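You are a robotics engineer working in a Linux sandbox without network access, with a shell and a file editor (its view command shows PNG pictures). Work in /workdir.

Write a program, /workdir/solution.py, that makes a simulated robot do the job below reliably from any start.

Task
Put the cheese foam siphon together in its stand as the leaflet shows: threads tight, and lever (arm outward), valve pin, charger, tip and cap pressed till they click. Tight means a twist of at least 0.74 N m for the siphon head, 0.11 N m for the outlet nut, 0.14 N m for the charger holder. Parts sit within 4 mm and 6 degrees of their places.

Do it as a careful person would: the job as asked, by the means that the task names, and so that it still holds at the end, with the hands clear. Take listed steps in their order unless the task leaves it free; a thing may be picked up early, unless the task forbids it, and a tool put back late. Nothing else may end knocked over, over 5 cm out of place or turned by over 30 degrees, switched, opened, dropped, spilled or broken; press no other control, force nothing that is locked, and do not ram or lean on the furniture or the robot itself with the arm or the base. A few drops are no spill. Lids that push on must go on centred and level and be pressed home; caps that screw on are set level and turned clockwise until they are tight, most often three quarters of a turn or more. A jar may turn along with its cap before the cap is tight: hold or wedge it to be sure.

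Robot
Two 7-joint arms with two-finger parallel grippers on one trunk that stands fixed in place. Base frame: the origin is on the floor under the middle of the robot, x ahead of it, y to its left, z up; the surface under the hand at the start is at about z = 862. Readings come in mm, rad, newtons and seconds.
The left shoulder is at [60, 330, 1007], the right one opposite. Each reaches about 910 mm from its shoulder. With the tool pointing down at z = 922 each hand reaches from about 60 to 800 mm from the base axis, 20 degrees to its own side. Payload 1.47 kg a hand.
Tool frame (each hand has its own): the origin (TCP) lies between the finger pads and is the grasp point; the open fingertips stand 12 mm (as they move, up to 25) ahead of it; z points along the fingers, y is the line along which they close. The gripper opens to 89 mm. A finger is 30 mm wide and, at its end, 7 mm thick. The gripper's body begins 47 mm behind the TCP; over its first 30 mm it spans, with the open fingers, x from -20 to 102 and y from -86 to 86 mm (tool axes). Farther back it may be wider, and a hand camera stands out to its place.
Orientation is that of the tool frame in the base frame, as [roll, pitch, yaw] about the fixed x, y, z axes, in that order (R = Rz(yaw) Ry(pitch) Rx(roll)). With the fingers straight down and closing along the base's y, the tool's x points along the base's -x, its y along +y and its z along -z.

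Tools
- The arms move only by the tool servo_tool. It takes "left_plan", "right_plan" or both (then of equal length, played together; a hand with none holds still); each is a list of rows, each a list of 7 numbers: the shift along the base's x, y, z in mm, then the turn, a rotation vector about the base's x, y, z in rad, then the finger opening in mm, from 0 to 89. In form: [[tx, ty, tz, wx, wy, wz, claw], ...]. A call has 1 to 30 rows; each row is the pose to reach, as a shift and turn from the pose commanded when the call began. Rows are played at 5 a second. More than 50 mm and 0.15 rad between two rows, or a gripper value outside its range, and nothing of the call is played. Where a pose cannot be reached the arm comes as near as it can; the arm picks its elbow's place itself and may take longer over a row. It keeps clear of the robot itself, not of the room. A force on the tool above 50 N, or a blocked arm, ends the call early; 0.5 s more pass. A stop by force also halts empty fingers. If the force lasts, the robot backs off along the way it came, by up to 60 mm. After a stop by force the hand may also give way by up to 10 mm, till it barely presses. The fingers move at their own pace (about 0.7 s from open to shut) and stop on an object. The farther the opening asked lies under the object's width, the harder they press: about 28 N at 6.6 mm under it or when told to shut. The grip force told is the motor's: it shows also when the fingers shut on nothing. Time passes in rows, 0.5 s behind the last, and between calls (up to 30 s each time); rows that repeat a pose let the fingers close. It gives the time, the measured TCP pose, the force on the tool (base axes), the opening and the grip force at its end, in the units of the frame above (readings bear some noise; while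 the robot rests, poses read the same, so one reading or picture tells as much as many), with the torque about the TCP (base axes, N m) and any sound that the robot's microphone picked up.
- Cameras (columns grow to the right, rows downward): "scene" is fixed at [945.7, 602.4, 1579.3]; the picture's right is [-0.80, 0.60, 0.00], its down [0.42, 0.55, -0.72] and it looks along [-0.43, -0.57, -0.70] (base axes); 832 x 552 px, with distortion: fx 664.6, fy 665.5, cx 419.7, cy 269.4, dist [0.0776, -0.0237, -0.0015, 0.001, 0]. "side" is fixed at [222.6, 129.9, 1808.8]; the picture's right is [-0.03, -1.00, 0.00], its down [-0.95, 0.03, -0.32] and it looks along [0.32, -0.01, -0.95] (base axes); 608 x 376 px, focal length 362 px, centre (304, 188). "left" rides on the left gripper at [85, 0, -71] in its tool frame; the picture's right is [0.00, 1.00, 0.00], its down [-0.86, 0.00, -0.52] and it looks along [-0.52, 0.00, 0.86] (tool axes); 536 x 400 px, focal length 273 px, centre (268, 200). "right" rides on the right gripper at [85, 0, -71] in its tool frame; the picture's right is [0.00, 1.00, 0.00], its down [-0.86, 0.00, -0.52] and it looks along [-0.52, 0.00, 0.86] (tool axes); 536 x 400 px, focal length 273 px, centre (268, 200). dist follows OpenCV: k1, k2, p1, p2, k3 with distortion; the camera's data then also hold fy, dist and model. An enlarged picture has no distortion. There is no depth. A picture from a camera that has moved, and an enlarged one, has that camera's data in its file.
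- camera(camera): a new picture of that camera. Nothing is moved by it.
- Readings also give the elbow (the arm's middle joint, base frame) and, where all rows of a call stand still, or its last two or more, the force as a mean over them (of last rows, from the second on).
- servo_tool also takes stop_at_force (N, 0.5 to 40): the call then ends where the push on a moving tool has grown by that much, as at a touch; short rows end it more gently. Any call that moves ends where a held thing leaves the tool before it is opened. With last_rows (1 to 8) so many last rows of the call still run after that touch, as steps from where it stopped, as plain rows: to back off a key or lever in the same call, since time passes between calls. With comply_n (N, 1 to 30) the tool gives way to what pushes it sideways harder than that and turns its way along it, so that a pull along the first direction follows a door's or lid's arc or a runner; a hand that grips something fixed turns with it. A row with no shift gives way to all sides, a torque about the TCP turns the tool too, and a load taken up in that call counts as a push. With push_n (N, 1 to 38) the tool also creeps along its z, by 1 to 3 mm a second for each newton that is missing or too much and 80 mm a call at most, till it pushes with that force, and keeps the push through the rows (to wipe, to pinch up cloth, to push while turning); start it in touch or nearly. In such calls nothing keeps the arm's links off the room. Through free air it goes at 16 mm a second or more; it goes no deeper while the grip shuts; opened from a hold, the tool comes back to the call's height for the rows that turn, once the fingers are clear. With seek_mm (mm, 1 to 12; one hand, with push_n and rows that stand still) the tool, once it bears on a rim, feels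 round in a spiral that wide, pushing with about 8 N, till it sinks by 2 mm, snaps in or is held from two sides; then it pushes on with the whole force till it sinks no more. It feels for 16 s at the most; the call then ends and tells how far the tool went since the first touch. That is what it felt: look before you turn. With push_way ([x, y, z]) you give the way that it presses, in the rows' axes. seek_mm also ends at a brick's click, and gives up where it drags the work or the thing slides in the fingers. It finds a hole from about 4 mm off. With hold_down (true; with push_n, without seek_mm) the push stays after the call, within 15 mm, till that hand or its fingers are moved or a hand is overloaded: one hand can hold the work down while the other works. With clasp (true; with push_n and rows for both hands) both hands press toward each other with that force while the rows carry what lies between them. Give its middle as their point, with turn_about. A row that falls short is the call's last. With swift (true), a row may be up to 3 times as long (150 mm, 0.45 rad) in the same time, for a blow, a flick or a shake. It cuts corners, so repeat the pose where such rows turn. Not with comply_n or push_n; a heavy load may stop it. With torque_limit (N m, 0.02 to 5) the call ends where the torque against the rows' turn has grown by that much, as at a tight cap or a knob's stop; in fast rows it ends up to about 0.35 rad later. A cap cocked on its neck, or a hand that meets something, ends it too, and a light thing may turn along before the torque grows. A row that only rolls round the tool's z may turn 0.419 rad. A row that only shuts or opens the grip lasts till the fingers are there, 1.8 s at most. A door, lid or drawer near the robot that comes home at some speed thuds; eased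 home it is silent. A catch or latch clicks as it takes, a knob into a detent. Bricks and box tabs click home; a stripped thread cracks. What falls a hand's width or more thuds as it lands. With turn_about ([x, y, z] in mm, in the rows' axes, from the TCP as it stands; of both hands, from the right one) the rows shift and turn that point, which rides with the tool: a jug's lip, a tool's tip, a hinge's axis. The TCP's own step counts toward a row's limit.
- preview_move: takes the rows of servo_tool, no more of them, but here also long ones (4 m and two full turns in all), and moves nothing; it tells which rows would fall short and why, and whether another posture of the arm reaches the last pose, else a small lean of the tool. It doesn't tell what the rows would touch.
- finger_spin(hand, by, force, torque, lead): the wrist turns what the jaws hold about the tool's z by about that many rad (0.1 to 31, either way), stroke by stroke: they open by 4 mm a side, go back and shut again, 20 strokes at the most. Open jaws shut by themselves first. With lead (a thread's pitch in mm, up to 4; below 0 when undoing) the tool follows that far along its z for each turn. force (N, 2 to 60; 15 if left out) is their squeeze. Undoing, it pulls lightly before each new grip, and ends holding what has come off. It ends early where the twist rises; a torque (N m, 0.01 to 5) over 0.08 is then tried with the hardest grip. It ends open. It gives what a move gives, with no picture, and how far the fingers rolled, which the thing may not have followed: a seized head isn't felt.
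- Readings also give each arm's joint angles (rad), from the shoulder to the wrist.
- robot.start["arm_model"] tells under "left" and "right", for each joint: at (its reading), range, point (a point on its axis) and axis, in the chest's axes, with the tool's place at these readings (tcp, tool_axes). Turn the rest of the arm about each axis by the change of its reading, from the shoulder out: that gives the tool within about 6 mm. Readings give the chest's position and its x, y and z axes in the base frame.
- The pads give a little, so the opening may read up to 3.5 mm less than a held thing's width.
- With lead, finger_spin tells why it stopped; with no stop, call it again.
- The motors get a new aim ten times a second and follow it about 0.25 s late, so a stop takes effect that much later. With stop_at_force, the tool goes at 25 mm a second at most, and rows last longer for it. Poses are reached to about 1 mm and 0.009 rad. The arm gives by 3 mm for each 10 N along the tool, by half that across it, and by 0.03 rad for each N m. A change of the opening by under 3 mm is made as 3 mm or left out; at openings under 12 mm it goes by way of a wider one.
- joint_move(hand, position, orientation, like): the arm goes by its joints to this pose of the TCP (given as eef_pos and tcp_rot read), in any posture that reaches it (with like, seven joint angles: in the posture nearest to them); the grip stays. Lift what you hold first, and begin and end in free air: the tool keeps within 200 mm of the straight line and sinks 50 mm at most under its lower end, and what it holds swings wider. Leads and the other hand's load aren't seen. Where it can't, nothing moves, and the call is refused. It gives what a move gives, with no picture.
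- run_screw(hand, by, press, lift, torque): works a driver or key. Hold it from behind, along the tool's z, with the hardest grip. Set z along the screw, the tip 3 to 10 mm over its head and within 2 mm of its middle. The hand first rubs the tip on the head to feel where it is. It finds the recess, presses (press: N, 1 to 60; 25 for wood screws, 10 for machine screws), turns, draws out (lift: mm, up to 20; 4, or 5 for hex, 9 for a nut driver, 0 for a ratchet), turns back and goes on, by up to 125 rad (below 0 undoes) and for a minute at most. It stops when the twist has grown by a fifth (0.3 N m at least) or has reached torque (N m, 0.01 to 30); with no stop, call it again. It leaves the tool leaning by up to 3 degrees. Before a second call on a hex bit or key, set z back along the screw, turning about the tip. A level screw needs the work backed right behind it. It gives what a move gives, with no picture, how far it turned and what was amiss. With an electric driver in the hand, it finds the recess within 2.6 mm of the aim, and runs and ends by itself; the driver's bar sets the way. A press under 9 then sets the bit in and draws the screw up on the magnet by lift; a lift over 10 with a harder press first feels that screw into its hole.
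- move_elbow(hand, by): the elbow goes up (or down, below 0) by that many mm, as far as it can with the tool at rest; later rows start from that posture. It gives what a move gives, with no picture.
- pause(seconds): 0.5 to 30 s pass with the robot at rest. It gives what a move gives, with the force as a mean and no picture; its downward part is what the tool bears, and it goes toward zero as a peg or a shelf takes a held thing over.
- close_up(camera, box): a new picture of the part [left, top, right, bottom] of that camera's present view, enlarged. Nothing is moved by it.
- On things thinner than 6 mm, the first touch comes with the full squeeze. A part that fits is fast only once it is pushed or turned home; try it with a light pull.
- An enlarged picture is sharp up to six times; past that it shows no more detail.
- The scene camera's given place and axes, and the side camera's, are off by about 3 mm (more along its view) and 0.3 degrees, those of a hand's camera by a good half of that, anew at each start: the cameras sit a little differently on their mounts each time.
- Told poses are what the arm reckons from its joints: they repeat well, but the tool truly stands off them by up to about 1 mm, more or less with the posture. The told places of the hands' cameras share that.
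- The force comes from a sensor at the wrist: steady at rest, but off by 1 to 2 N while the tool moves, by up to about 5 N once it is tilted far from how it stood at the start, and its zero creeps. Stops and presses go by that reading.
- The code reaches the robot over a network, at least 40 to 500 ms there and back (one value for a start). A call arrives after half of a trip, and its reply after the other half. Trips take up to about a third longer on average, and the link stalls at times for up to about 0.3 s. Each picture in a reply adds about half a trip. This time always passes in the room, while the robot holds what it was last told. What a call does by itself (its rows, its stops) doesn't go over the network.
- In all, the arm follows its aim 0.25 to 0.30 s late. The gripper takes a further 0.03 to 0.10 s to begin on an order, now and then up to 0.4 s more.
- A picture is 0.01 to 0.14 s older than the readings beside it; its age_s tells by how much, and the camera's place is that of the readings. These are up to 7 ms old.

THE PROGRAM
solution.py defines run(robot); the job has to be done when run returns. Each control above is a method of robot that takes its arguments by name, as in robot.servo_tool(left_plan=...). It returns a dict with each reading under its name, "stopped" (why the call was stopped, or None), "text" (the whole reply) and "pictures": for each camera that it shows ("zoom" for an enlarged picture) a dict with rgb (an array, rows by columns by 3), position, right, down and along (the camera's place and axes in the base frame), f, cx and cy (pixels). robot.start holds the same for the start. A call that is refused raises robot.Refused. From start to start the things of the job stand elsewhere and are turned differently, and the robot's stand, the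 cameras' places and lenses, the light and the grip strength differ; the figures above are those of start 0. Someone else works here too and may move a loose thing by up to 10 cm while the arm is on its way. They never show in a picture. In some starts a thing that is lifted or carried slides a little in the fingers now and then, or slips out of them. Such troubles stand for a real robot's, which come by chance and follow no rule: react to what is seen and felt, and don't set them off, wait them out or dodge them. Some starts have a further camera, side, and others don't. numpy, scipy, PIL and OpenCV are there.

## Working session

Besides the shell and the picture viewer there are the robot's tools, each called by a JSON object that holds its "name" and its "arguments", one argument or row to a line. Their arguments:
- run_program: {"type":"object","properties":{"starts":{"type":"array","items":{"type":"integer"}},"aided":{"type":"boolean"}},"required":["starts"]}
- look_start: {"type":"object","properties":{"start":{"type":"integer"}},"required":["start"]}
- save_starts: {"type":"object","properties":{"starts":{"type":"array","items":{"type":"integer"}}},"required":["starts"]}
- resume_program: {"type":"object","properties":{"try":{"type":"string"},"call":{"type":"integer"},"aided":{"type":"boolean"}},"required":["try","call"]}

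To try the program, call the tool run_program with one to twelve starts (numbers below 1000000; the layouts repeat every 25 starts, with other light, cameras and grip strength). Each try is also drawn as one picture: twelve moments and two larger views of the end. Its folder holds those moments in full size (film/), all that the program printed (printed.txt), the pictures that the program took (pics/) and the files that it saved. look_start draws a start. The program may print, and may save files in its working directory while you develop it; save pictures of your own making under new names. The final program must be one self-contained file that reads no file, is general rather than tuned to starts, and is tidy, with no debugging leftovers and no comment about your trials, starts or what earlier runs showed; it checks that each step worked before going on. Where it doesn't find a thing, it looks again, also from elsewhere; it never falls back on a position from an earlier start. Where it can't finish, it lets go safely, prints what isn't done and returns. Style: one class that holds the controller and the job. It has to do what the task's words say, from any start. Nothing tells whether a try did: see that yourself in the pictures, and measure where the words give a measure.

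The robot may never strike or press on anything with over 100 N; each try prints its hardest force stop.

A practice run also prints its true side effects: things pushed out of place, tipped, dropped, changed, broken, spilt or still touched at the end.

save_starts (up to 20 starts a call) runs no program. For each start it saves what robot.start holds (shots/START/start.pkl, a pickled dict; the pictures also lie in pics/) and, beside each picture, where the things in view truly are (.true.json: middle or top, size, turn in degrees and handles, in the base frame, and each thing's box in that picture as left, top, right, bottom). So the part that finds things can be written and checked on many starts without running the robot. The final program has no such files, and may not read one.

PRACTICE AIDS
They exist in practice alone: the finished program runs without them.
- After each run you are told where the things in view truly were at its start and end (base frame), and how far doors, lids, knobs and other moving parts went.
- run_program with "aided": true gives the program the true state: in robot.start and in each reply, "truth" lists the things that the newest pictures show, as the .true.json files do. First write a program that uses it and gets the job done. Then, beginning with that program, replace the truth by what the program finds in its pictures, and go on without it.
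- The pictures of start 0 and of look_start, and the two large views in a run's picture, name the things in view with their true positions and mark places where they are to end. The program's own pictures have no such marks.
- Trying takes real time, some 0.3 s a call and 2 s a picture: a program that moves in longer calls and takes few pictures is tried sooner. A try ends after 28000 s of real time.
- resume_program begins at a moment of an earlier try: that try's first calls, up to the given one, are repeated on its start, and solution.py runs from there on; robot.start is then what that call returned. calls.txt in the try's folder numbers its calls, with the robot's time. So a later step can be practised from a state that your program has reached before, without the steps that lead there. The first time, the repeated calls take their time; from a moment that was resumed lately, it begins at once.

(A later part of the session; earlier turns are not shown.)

```bash
cd /workdir; ls; wc -l src/*.py solution.py; ls runs | tail -20
```

```text
__pycache__
dev
pics
runs
shots
solution.py
src
start0
tmp
   287 src/0_head.py
    66 src/1_init.py
   308 src/2_plan.py
   125 src/3_see.py
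   171 src/4_fit.py
   316 src/5_find.py
   249 src/6_take.py
   249 src/7_set.py
   174 src/8_fasten.py
   119 src/9_run.py
  2064 solution.py
  4128 total
031_start202
032_start202
033_start202
034_start202
035_start200
035_start208
035_start209
035_start210
035_start211
035_start212
035_start213
035_start214
036_start215
036_start216
036_start217
036_start218
036_start219
036_start220
036_start221
036_start231
```

```bash
cd /workdir; ls runs/036_start221; cat runs/036_start221/printed.txt; cat dev/seq.py; tail -120 runs/036_start221/calls.txt | cut -c1-200
```

```text
calls.txt
film
film.png
pics
printed.txt
solution.py
The head is tight at 0.94 N m.
The lever is pressed home, with a click.
The pin is pressed home, with a click.
The nut is tight at 0.19 N m.
Not fitted: charger, holder, tip, cap
import glob,json,numpy as np,os,sys
r,a,b=sys.argv[1],int(sys.argv[2]),int(sys.argv[3])
fs=iter(sorted(glob.glob('/workdir/runs/%s/pics/*_zoom.json'%r),key=lambda f:int(os.path.basename(f).split('_')[0]))); out=[]; last=None
for l in open('/workdir/runs/%s/calls.txt'%r):
    c=l.split(); n=int(c[0]); f=next(fs,None) if c[3]=='close_up' else None
    if not a<=n<=b: continue
    if f:
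        j=json.load(open(f)); p=np.array(j['position'])
        d=np.array(j['along'])+np.array(j['right'])*(268-j['cx'])/j['f']+np.array(j['down'])*(200-j['cy'])/j['f']; q=p+d*(870-p[2])/d[2]
        if last is None or abs(p-last).max()>1: out.append('\n#%d %ds cam(%d,%d,%d)'%(n,float(c[1]),*p))
        last=p; out.append('.' if j['f']<560 else ' p%s>(%d,%d) '%(os.path.basename(f).split('_')[0],*q[:2]))
    else: out.append({'servo_tool':'S','joint_move':'J'}.get(c[3],c[3])+('!' if len(c)>4 else ''))
print(''.join(out))
562 914.4 s joint_move
563 914.4 s close_up
564 914.5 s close_up
565 914.6 s close_up
566 914.7 s close_up
567 915.6 s close_up
568 915.9 s close_up
569 916.1 s close_up
570 916.4 s close_up
571 916.6 s close_up
572 916.8 s close_up
573 918.6 s close_up
574 919.0 s close_up
575 919.5 s close_up
576 919.9 s close_up
577 920.3 s close_up
578 920.7 s close_up
579 922.4 s joint_move
580 923.8 s joint_move
581 926.9 s joint_move
582 927.0 s close_up
583 928.8 s joint_move
584 928.9 s close_up
585 931.2 s joint_move
586 933.3 s joint_move
587 933.3 s close_up
588 933.4 s close_up
589 933.5 s close_up
590 933.6 s close_up
591 934.8 s joint_move
592 934.9 s close_up
593 935.0 s close_up
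594 935.0 s close_up
595 935.1 s close_up
596 935.9 s close_up
597 936.1 s close_up
598 936.4 s close_up
599 936.6 s close_up
600 936.9 s close_up
601 937.0 s close_up
602 938.0 s close_up
603 938.4 s close_up
604 938.7 s close_up
605 939.1 s close_up
606 939.5 s close_up
607 939.8 s close_up
608 941.6 s joint_move
609 943.6 s joint_move
610 944.9 s joint_move
611 944.9 s close_up
612 947.2 s joint_move
613 947.2 s close_up
614 950.1 s joint_move
615 950.2 s close_up
616 950.3 s close_up
617 950.4 s close_up
618 950.4 s close_up
619 952.1 s joint_move
620 952.2 s close_up
621 952.3 s close_up
622 952.4 s close_up
623 952.5 s close_up
624 953.3 s close_up
625 953.6 s close_up
626 953.8 s close_up
627 954.0 s close_up
628 954.2 s close_up
629 954.4 s close_up
630 955.4 s close_up
631 955.8 s close_up
632 956.1 s close_up
633 956.5 s close_up
634 956.9 s close_up
635 957.3 s close_up
636 959.2 s joint_move
637 960.8 s joint_move
638 960.9 s close_up
639 962.9 s joint_move
640 962.9 s close_up
641 966.2 s joint_move
642 968.4 s joint_move
643 968.5 s close_up
644 968.6 s close_up
645 968.7 s close_up
646 968.8 s close_up
647 969.3 s close_up
648 969.6 s close_up
649 969.8 s close_up
650 970.0 s close_up
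651 970.3 s close_up
652 970.5 s close_up
653 971.5 s close_up
654 971.9 s close_up
655 972.3 s close_up
656 972.6 s close_up
657 973.0 s close_up
658 973.2 s close_up
659 975.1 s joint_move
660 977.3 s joint_move
661 978.4 s joint_move
662 978.4 s close_up
663 980.2 s joint_move
664 980.3 s close_up
665 983.4 s joint_move
666 984.7 s joint_move
667 984.8 s close_up
668 984.8 s close_up
669 984.9 s close_up
670 985.0 s close_up
671 985.4 s close_up
672 985.7 s close_up
673 986.1 s close_up
674 988.5 s joint_move
675 990.0 s joint_move
676 992.8 s joint_move
677 992.8 s close_up
678 995.9 s joint_move
679 996.0 s close_up
680 999.4 s joint_move
681 1001.5 s joint_move
```

```bash
cd /workdir; python3 dev/seq.py 036_start221 300 520
```

```text
#300 487s cam(508,86,1152) p337>(460,-179) JJSJJS
#307 499s cam(561,10,1139) p345>(391,-83) SSSSS
#313 506s cam(530,42,1162) p351>(441,-110) SJJJJ
#319 515s cam(285,-281,1033) p357>(279,-215) SSSSSJJJS
#329 533s cam(514,-157,970) p368>(522,-309) JJ
#332 538s cam(393,-80,1177) p371>(674,18) J
#334 541s cam(413,37,1178) p373>(645,-153) SSSSSSSJJJ
#345 560s cam(498,77,1156) p385>(546,-200) J
#347 562s cam(633,-1,1155) p387>(373,-96) JJSJJ
#353 572s cam(550,33,1185) p393>(429,-95) SSSSSSJJJJ
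#364 591s cam(498,79,1155) p405>(546,-197) J
#366 595s cam(635,0,1156) p407>(376,-95) SJJ
#370 602s cam(416,-14,1013) p411>(368,32) SSSSSJJS
#379 616s cam(451,38,1004) p421>(367,264) SJJ
#383 622s cam(369,-145,1147) p425>(715,146) JJJJ
#388 630s cam(624,-98,1149) p430>(200,56) SSSSSSSJJSJJ
#401 652s cam(504,33,1204) p444>(472,-85) SSSSSSJJSJJ
#413 673s cam(463,73,1175) p456>(513,-218) JJ
#416 676s cam(599,-5,1175) p459>(323,-109) JJSJJJ
#423 689s cam(289,-11,1016) p467>(353,-48) SSSSSJJJS
#433 707s cam(464,-133,1024) p477>(403,-398) JJ
#436 711s cam(598,-6,1199) p480>(295,-121) JJJ
#440 717s cam(355,59,1125) p485>(986,-469) SSSSSJJSJJJJJSSSJJS
#460 755s cam(461,34,1180) p506>(514,-169) SSSSSSSSSSSSSSSSSSSSSSSSSSSSSSSSSJJSJ
#498 814s cam(462,71,1183) p545>(516,-231) J
#500 817s cam(579,29,1182) p547>(344,-167) JJSJ
#505 826s cam(448,-233,1214) p552>(442,-234) JJ
#508 829s cam(356,-254,1123) p555>(357,-259) SJ
#511 833s cam(313,-209,1036) p558>(357,-261) SSSSSJJS
#520 847s cam(468,-123,1172) p568>(543,225) 
```

View /workdir/runs/036_start221/film.png

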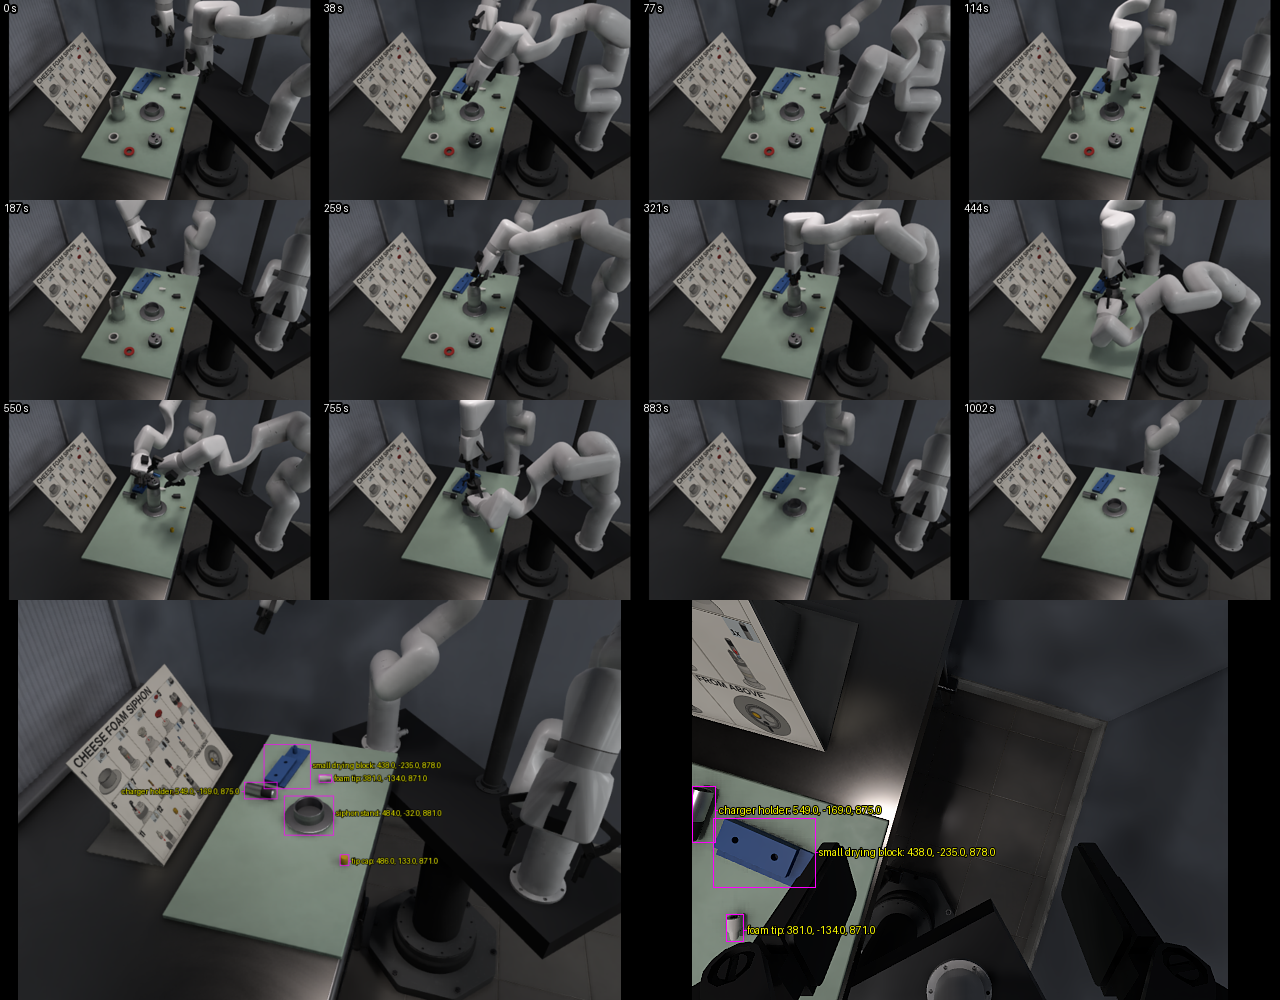

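```bash
cd /workdir; cat src/0_head.py src/1_init.py
```

```text
"""Puts the cheese foam siphon together in its stand.

Units are mm, rad and newtons. A pose is a 4 x 4 matrix, in the base frame unless said otherwise.
A part's own frame has its origin in the middle of its foot, with z up as it sits in the siphon.
"""
import heapq
import itertools
import operator
import re

import cv2
import numpy as np
from scipy.spatial.distance import cdist
from scipy.spatial.transform import Rotation

X, Y, Z = np.eye(3)
HANDS = ("left", "right")
OTHER = {"left": "right", "right": "left"}
WORTH, SCORE = operator.itemgetter("worth"), operator.itemgetter("score")

# The arm's links with all joints at zero; the left arm counts every other joint the other way round.
UPPER_ARM = np.array([52.5, 0, 293.0])
FOREARM = np.array([-77.5, 0, 342.5])
WRIST = np.array([-76.0, 0, 246.8])
JOINT_SIGNS = {"left": np.array([-1, 1, -1, 1, -1, 1, -1]), "right": np.ones(7)}
JOINT_SPARE = np.array([(0.1, -0.1), (0.1, -0.1), (0.1, -0.1), (0.9, -0.3), (0.1, -0.1), (0.6, -0.4), (0.1, -0.1)])

MAT_Z = 862.0
TABLE_Z = 850.0
MAT_HALF = np.array([187.5, 330.0])
LEAFLET_LEAN = 0.52
STAND_RADIUS = 60

# Turned shapes: (radius, height, colour of the face that begins there), from the foot's middle outward.
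PROFILES = {
    "stand": [(0, 0, "steel"), (59.7, 0, "steel"), (59.7, 7.1, "steel"), (58.6, 8.9, "steel"), (36.6, 8.9, "steel"),
              (36.6, 38, "steel"), (33.6, 38, "steel"), (32.2, 36.4, "steel"), (32.2, 9.5, "steel"), (0, 9.5, None)],
    "bottle": [(0, 0, None), (25, 0, None), (30.85, 4.8, "mirror"), (30.85, 112.4, None), (21.85, 128.3, None),
               (21.85, 145.2, "steel"), (18.75, 145.2, "hollow"), (18.75, 20, "steel"), (0, 20, None)],
    "sieve": [(0, 0, None), (15, 0, "white"), (17.6, 3, "white"), (17.6, 14, "white"), (21.5, 14, "white"),
              (21.5, 18, "white"), (15, 18, "steel"), (15, 3.1, "steel"), (0, 3.1, None)],
    "gasket": [(10.4, 0, "red"), (13, 0, "red"), (14.5, 1.5, "red"), (14.5, 6, "red"), (21.4, 6, "red"),
               (21.4, 10, "red"), (10.4, 10, "red"), (10.4, 0, None)],
    "head": [(0, 15, "steel"), (22.5, 15, "steel"), (22.5, 0, "steel"), (28.8, 0, "steel"), (29.05, 4.2, "black"),
             (29.05, 23.9, "steel"), (28.95, 28.9, "steel"), (26.93, 32, "steel"), (0, 32, None)],
    "outlet": [(0, 0, None), (7.95, 0, "steel"), (7.95, 11.4, "steel"), (7.45, 11.9, "steel"), (5.3, 11.9, "steel"),
               (4.5, 11.2, "steel"), (4.5, 0, "steel"), (0, 0, None)],
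    "inlet": [(0, 0, None), (9.85, 0, "steel"), (9.85, 11.4, "steel"), (9.27, 11.9, "steel"), (5.6, 11.9, "steel"),
              (4.8, 11.2, "steel"), (4.8, 0, "steel"), (0, 0, None)],
    "peg": [(0, 0, None), (3, 0, "steel"), (3, 6, "steel"), (2, 7, "steel"), (0, 7, None)],
    "lever": [(0, 8, "black"), (3.9, 8, "black"), (3.9, 0, "black"), (7, 0, "black"), (7, 9.1, "black"),
              (6, 10.1, "black"), (0, 10.1, None)],
    "stub": [(0, 0, "black"), (4, 0, "black"), (4, 6.5, None)],
    "bend": [(4, 0, "black"), (4, 3, None)],
    "arm": [(0, 0, "black"), (4, 0, "black"), (4, 19, None)],
    "pin": [(0, 0, "brass"), (2.8, 0, "brass"), (3.85, 1, "brass"), (3.85, 4, None), (3.85, 5.9, "brass"),
            (3.85, 24.1, None), (3.85, 26, "brass"), (3.85, 29, "brass"), (2.8, 30, "brass"), (0, 30, None)],
    "nut": [(0, 33, "black"), (8.9, 33, "black"), (8.9, 0, "black"), (11.6, 0, "black"), (11.6, 34.1, "black"),
            (10.6, 36, "black"), (4.8, 36, "black"), (4.8, 43, "black"), (3.8, 44, "black"), (0, 44, None)],
    "charger": [(0, 0, "blue"), (3.1, 0, "blue"), (4.1, 0.9, "blue"), (4.1, 12.7, "blue"), (7.8, 20, "blue"),
                (8.9, 25, "blue"), (8.9, 56.8, "blue"), (6.8, 62.9, "blue"), (0, 65.2, None)],
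    "holder": [(0, 70, "black"), (11.5, 70, "black"), (11.5, 0, "steel"), (13.5, 0, "steel"),
               (13.5, 44.1, "black"), (13.8, 72, "steel"), (13.3, 74.3, "steel"), (11, 77, "steel"), (0, 77, None)],
    "tip": [(0, 8, None), (5.3, 8, None), (5.3, 0.8, None), (6.1, 0, "white"), (9.5, 0, "white"), (9.5, 16, "white"),
            (6, 22, "white"), (5, 31, "white"), (4, 33, "white"), (0, 33, None)],
    "cap": [(0, 10, None), (5.8, 10, None), (5.8, 0, "yellow"), (9, 0, "yellow"), (9, 15, "yellow"),
            (7, 18, "yellow"), (0, 18, None)],
    "siphon": [(0, 0, None), (60, 0, None), (60, 9, None), (31, 9, None), (31, 250, None), (0, 250, None)],
    "post": [(0, 0, None), (7.5, 0, "blue"), (7.5, 19, "blue"), (3, 19, "blue"), (3, 27, "blue"), (0, 27, None)],
}
OUTLET = np.array([-17.0, 0, 32])
INLET = np.array([15.0, 0, 32])
PEG = np.array([-3.0, -21, 32])
ARM_END = np.array([28.1, 0, -18.1])
ARM_SLANT = -0.335
OFF_THE_ARM = np.array([5.3, 0, -15.1])

# Things that are more than one turned shape: (profile, where its foot is, its turn about y).
COMPOUNDS = {
    "head": [("head", (0, 0, 0), 0), ("outlet", OUTLET, 0), ("inlet", INLET, 0), ("peg", PEG, 0)],
    "bosses": [("outlet", OUTLET, 0), ("inlet", INLET, 0), ("peg", PEG, 0)],
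    "lever": [("lever", (0, 0, 0), 0), ("stub", (8.5, 0, 6), 1.66), ("bend", (20.2, 0, 3.2), -0.96),
              ("arm", ARM_END, ARM_SLANT)],
    "tower": [("stand", (0, 0, 0), 0), ("bottle", (0, 0, 8), 0)],
    "block": [("post", (60, 6, 4), 0)],
    "leaflet": [],
}
# Square shapes: (lowest corner, highest corner, colour).
BOXES = {
    "block": [((-85, -29, 0), (85, 29, 4), "blue"), ((-85, -16, 4), (25, 28, 14), "blue")],
    "leaflet": [((0, -210, 1), (3, 210, 305), "paper")],
}
# Colours against the mat's, as logarithms of lightness, green and warmth: (usual value, usual spread).
SHADES = np.float32([(1 / 3, 1 / 3, 1 / 3), (-0.5, 1, -0.5), (1, 0, -1)])
COLOURS = {
    "steel": ((-0.5, -0.10, 0.0), (2.0, 0.06, 0.2)), "white": ((0.3, -0.09, 0.04), (1.0, 0.055, 0.15)),
    "black": ((-1.6, -0.07, -0.02), (1.0, 0.075, 0.25)), "red": ((-0.7, -0.56, 1.08), (1.5, 0.35, 0.7)),
    "brass": ((-0.8, 0.28, 1.05), (1.5, 0.35, 0.75)), "yellow": ((-0.4, 0.38, 1.4), (1.5, 0.45, 0.9)),
    "blue": ((-0.7, -0.08, -0.8), (1.5, 0.25, 0.5)), "paper": ((0.2, -0.07, 0.08), (1.2, 0.1, 0.25)),
    "mirror": ((-0.5, -0.10, 0.0), (2.0, 0.07, 0.2)), "hollow": ((-1.4, -0.06, 0.0), (1.1, 0.1, 0.25)),
}
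# The edges of these things show less clearly than those of the others.
FAINT = ("stand", "tower", "bottle", "head", "pin", "nut", "holder", "block", "leaflet")
# Where a camera looks over the mat from: (along the mat's x, to the hand's own side, height).
OVERLOOKS = ((0, 165, 380), (110, 230, 320), (-100, 230, 320), (110, 0, 320), (-100, 0, 320))
SURE, LIKELY, POSSIBLE = 0.8, 0.64, 0.44
SHOWN = 0.25
FACETS = 48
STANDING = ("stand", "bottle", "sieve", "gasket", "head", "cap", "block", "tower")
PARTS = ("stand", "bottle", "sieve", "gasket", "head", "lever", "pin", "nut", "charger", "holder", "tip", "cap")
SEARCH_ORDER = ("stand", "block", "bottle", "head", "sieve", "gasket", "holder", "charger", "cap", "pin", "nut", "tip",
                "lever")

# Where a part is taken: (height of the spot on its axis, width there, how far the fingertips reach past the spot,
# how far the spot may lie off the pads' middle, the height that has to stay bare to set the part in).
# With no bare height, the lying part is taken by its two ends, only to be laid elsewhere.
HANDLES = {
    "stand": [(26, 73.4, 11, 4, 10)], "bottle": [(85, 61.7, 12, 6, 45), (138, 43.7, 7, 7, 45)],
    "sieve": [(16, 43, 5, 9, 0)], "gasket": [(8, 43, 5, 9, -8)], "head": [(16, 58, 11, 4, -2)],
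    "lever": [(5, 8, 4, 10, -99), (14, 8, 4, 7, 99), (5, 10.1, 6, 7, None), (23.3, 46.7, 5, 5, None),
              (5, 10.1, 4, 7, None), (5, 10.1, 4, 7, None)],
    "pin": [(22, 7.7, 4, 8, 13.3), (15, 30, 4, 7, None)], "nut": [(26, 23.2, 8, 7, 13.5), (22, 44, 8, 7, None)],
    "charger": [(46, 17.8, 8, 7, 22), (28, 17.8, 8, 7, 22), (32.6, 65.2, 8, 7, None)],
    "holder": [(56, 27.4, 9, 7, 40), (28, 27.4, 9, 7, 40), (38.5, 77, 9, 7, None)],
    "tip": [(10.5, 19, 7, 7, 1.2), (16.5, 33, 7, 7, None)], "cap": [(10, 18, 6, 7, -4)],
}
# The axes of the lever's handles (arm twice, ring, end to end, the ring's two sides): (foot, turn about y).
LEVER_AXES = [(ARM_END, ARM_SLANT), (ARM_END, ARM_SLANT), ((0, 0, 0), 0), ((31.9, 0, -16.8), -0.983),
              ((0, 6, 0), 0), ((0, -6, 0), 0)]
WIDTHS = {name: handles[0][1] for name, handles in HANDLES.items()}
# Where a part goes: (the part that bears it, its place and turn on that, how deep the two engage).
SEATS = {
    "bottle": ("stand", 8 * Z, 0, 30), "sieve": ("bottle", 131 * Z, 0, 14), "gasket": ("sieve", 12 * Z, 0, 6),
    "head": ("bottle", 133 * Z, 0, 19), "lever": ("head", PEG, -np.pi / 2, 7), "pin": ("head", OUTLET, 0, 12),
    "nut": ("head", OUTLET, 0, 30), "charger": ("head", INLET, 0, 12), "holder": ("head", INLET, 0, 65),
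    "tip": ("nut", 36 * Z, 0, 8), "cap": ("tip", 23 * Z, 0, 10),
}
SQUASHED = {"gasket": 28}
CLICKING = ("lever", "pin", "charger", "tip", "cap")
EASY_REACH = 520
EASY_PICK = 6.0
STROKE = -3.6
CROWN = {"head": 14, "nut": 20, "holder": 54}
TIGHT = {"head": 0.74, "nut": 0.11, "holder": 0.14}


def unit(v):
    return v / (np.linalg.norm(v, axis=-1, keepdims=True) + 1e-12)


def dot(a, b):
    return np.sum(a * b, axis=-1)


def size(v):
    return np.linalg.norm(v, axis=-1)


def heading(azimuth, elevation=0.0):
    azimuth, elevation = np.broadcast_arrays(azimuth, elevation)
    return np.stack([np.cos(azimuth) * np.cos(elevation), np.sin(azimuth) * np.cos(elevation), np.sin(elevation)], -1)


def bearing(v):
    return np.arctan2(v[..., 1], v[..., 0])


def wrap(angle):
    return (angle + np.pi) % (2 * np.pi) - np.pi


def circle(count):
    return np.arange(count) * 2 * np.pi / count


def grid(*axes):
    return [a.ravel() for a in np.meshgrid(*axes, indexing="ij")]


def evenly(weights, count):
    """Indices of so many samples, spread by their weights."""
    shares = np.sort(np.arange(count) * 0.618034 % 1)
    return np.searchsorted(np.cumsum(weights), shares * weights.sum())[:count * (len(weights) > 0)]


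def shift(*v):
    """The pose(s) of a plain shift, given as one vector or as x, y and z."""
    v = np.asarray(v[0]) if len(v) == 1 else np.stack(np.broadcast_arrays(*v), -1)
    pose = np.tile(np.eye(4), v.shape[:-1] + (1, 1))
    pose[..., :3, 3] = v
    return pose


def turn(axis, angle=1.0):
    """The pose(s) of a plain turn by the rotation vector axis * angle."""
    vector = np.asarray(angle, float)[..., None] * axis
    pose = np.tile(np.eye(4), vector.shape[:-1] + (1, 1))
    pose[..., :3, :3] = Rotation.from_rotvec(vector.reshape(-1, 3)).as_matrix().reshape(vector.shape + (3,))
    return pose


def inverse(pose):
    return np.linalg.inv(pose)


def place(pose):
    return pose[..., :3, 3]


def axis(pose, i=2):
    return pose[..., :3, i]


def carry(pose, points):
    """Points given in the pose's frame, in the frame around it."""
    return points @ np.swapaxes(pose[..., :3, :3], -1, -2) + (place(pose)[..., None, :] if np.ndim(points) > 1
                                                             else place(pose))


def twist(start, end):
    """The rotation vector that turns one pose's axes into another's."""
    return Rotation.from_matrix((end @ inverse(start))[:3, :3]).as_rotvec()


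def angles(pose):
    """Roll, pitch and yaw of a pose."""
    yaw = bearing(axis(pose, 0))
    rest = turn(Z, -yaw) @ pose
    return [float(np.arctan2(-rest[1, 2], rest[1, 1])), float(np.arctan2(-rest[2, 0], rest[0, 0])), float(yaw)]


def tip_ahead(opening):
    """How far the fingertips stand ahead of the TCP at this opening."""
    return np.sqrt(55.0 ** 2 - (opening / 2 - 9) ** 2) - 30.0


def hand_boxes(opening):
    """Boxes round the half of the hand on the tool's +y side, as (lowest corner, highest corner)."""
    y, z = opening / 2, tip_ahead(opening)
    return np.array([
        [(-15.5, y, z - 38), (15.5, y + 6.5, z)], [(-8.5, y, z - 45), (8.5, y + 13, z - 11.5)],
        [(-14, y + 1, z - 52), (14, y + 22, z - 38)], [(-14, y + 2, z - 75), (14, y + 38, z - 52)],
        [(-12, 0, -98), (12, y + 46, -48)], [(-26, 0, -82), (26, 57, -44)], [(-42, 0, -165), (42, 62, -78)],
        [(-62, 0, -124), (-35, 22, -74)], [(67, 0, -106), (114, 17, -55)], [(38, 0, -135), (85, 10, -80)]])


def box_distance(points, boxes):
    """Signed distance of each point (rows) to each box (columns)."""
    gap = np.maximum(boxes[:, 0] - points[:, None], points[:, None] - boxes[:, 1])
    return size(np.maximum(gap, 0)) + np.minimum(gap.max(-1), 0)


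def box_corners(boxes):
    return np.array([corner for box in boxes for corner in itertools.product(*zip(box[0], box[1]))], float)


def boxes_cut(points, eye, boxes):
    """Whether the line from each point to the eye passes through one of the boxes."""
    way = (eye - points + 1e-9)[:, None, None]
    reach = (boxes - points[:, None, None]) / way
    enter, leave = reach.min(2).max(-1), reach.max(2).min(-1)
    return (np.maximum(enter, 0.002) < np.minimum(leave, 1)).any(1)


def profile_cut(points, eye, profile):
    """Whether the line from each point to the eye passes through a face of the turned shape."""
    corners = np.array([corner[:2] for corner in profile], float)
    sides = np.diff(corners, axis=0)
    outward, upward = (unit(sides)[:, ::-1] * (1, -1)).T
    start, way = points[:, None], unit(eye - points)[:, None]
    level = outward * corners[:-1, 0] + upward * (corners[:-1, 1] - start[..., 2])
    a = outward ** 2 * dot(way[..., :2], way[..., :2]) - (upward * way[..., 2]) ** 2 + 1e-12
    b = outward ** 2 * dot(start[..., :2], way[..., :2]) + upward * way[..., 2] * level
    c = outward ** 2 * dot(start[..., :2], start[..., :2]) - level ** 2
    far = (np.multiply.outer((1, -1), np.sqrt(np.maximum(b ** 2 - a * c, 0))) - b) / a
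    hits = start + far[..., None] * way
    off = np.stack([size(hits[..., :2]), hits[..., 2]], -1) - corners[:-1]
    on_face = size(off - np.clip(dot(off, sides) / dot(sides, sides), 0, 1)[..., None] * sides) < 0.01
    return (on_face & (far > 0)).any((0, 2))


def displaced(pose, middle, change):
    """The pose after a shift (first three numbers) and a turn (last three) about a point of its own."""
    pivot = carry(pose, middle)
    return shift(pivot + change[:3]) @ turn(change[3:]) @ shift(-pivot) @ pose


class SiphonAssembler:
    """The controller of both arms and their cameras, and the job itself."""

    def __init__(self, robot):
        self.robot = robot
        self.state = dict(robot.start)
        model = robot.start["arm_model"]
        self.shoulder = {h: np.add(robot.start["chest position"], model[h]["point"][0]) for h in HANDS}
        self.limits = {h: np.array(model[h]["range"]) for h in HANDS}
        self.claw = {h: 89.0 for h in HANDS}
        self.aimed = {h: place(self.tool(h)) for h in HANDS}
        self.held = {h: None for h in HANDS}      # (part, its pose in the tool frame)
        self.gripped = {}                         # the opening with which each hand took its part
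        self.poses = {}                           # of the things that are not in a hand
        self.lost = {}                            # where to look first for parts that slipped or weren't seen
        self.unclear = []                         # spots where a part didn't show in the hand's own shade
        self.built = []                           # the parts that sit in the siphon
        self.done = []                            # those of them that are fast and checked
        self.misses = []                          # tool poses where a grip has failed
        self.clicks = 0
        self.mat = None
        self.site = None                          # where the stand is to be
        self.lane = []                            # points on its way there, while it isn't there yet
        self.lenses = dict(robot.start["pictures"])
        self.mount = {h: inverse(self.tool(h)) @ self.camera_pose(self.lenses[h]) for h in HANDS}
        self.mount_error = {h: np.zeros(3) for h in HANDS}
        self.mat_colour = {}
        self.cache = {}

    # ------------------------------------------------------------------ readings and plain moves

    def command(self, control, **arguments):
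        reply = getattr(self.robot, control)(**arguments)
        self.state.update(reply)
        self.clicks += bool(re.search("heard:.*(snap|click)", reply["text"]))
        return reply

    def tool(self, hand):
        pose = shift(self.state[hand + "_eef_pos"])
        pose[:3, :3] = Rotation.from_euler("xyz", self.state[hand + "_tcp_rot"]).as_matrix()
        return pose

    def joints(self, hand):
        return np.array(self.state[hand + "_joint angles"])

    def opening(self, hand):
        return float(np.clip(self.state[hand + "_gripper_width"], 0, 89))

    def force(self, hand):
        return np.array(self.state[hand + "_contact_force"])

    def nudge(self, hand, by=(0, 0, 0), rotation=(0, 0, 0), claw=None, pace=30.0, swing=0.14, rest=0, **options):
        """Shift and turn the tool along a straight line, by pace mm and swing rad a row at most."""
        if claw is not None:
            self.claw[hand] = float(np.clip(claw, 0, 89))
        count = int(np.clip(np.ceil(max(size(by) / pace, size(rotation) / swing)), 1, 30 - rest))
        rows = [[float(v) for v in np.r_[by, rotation] * min(i + 1, count) / count] + [self.claw[hand]]
                for i in range(count + rest)]
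        reply = self.command("servo_tool", **{hand + "_plan": rows}, **options)
        self.aimed[hand] = place(self.tool(hand)) if reply["stopped"] else self.aimed[hand] + by
        return reply

    def slide(self, hand, goal, **options):
        now = self.tool(hand)
        return self.nudge(hand, place(goal) - place(now), twist(now, goal), **options)
```

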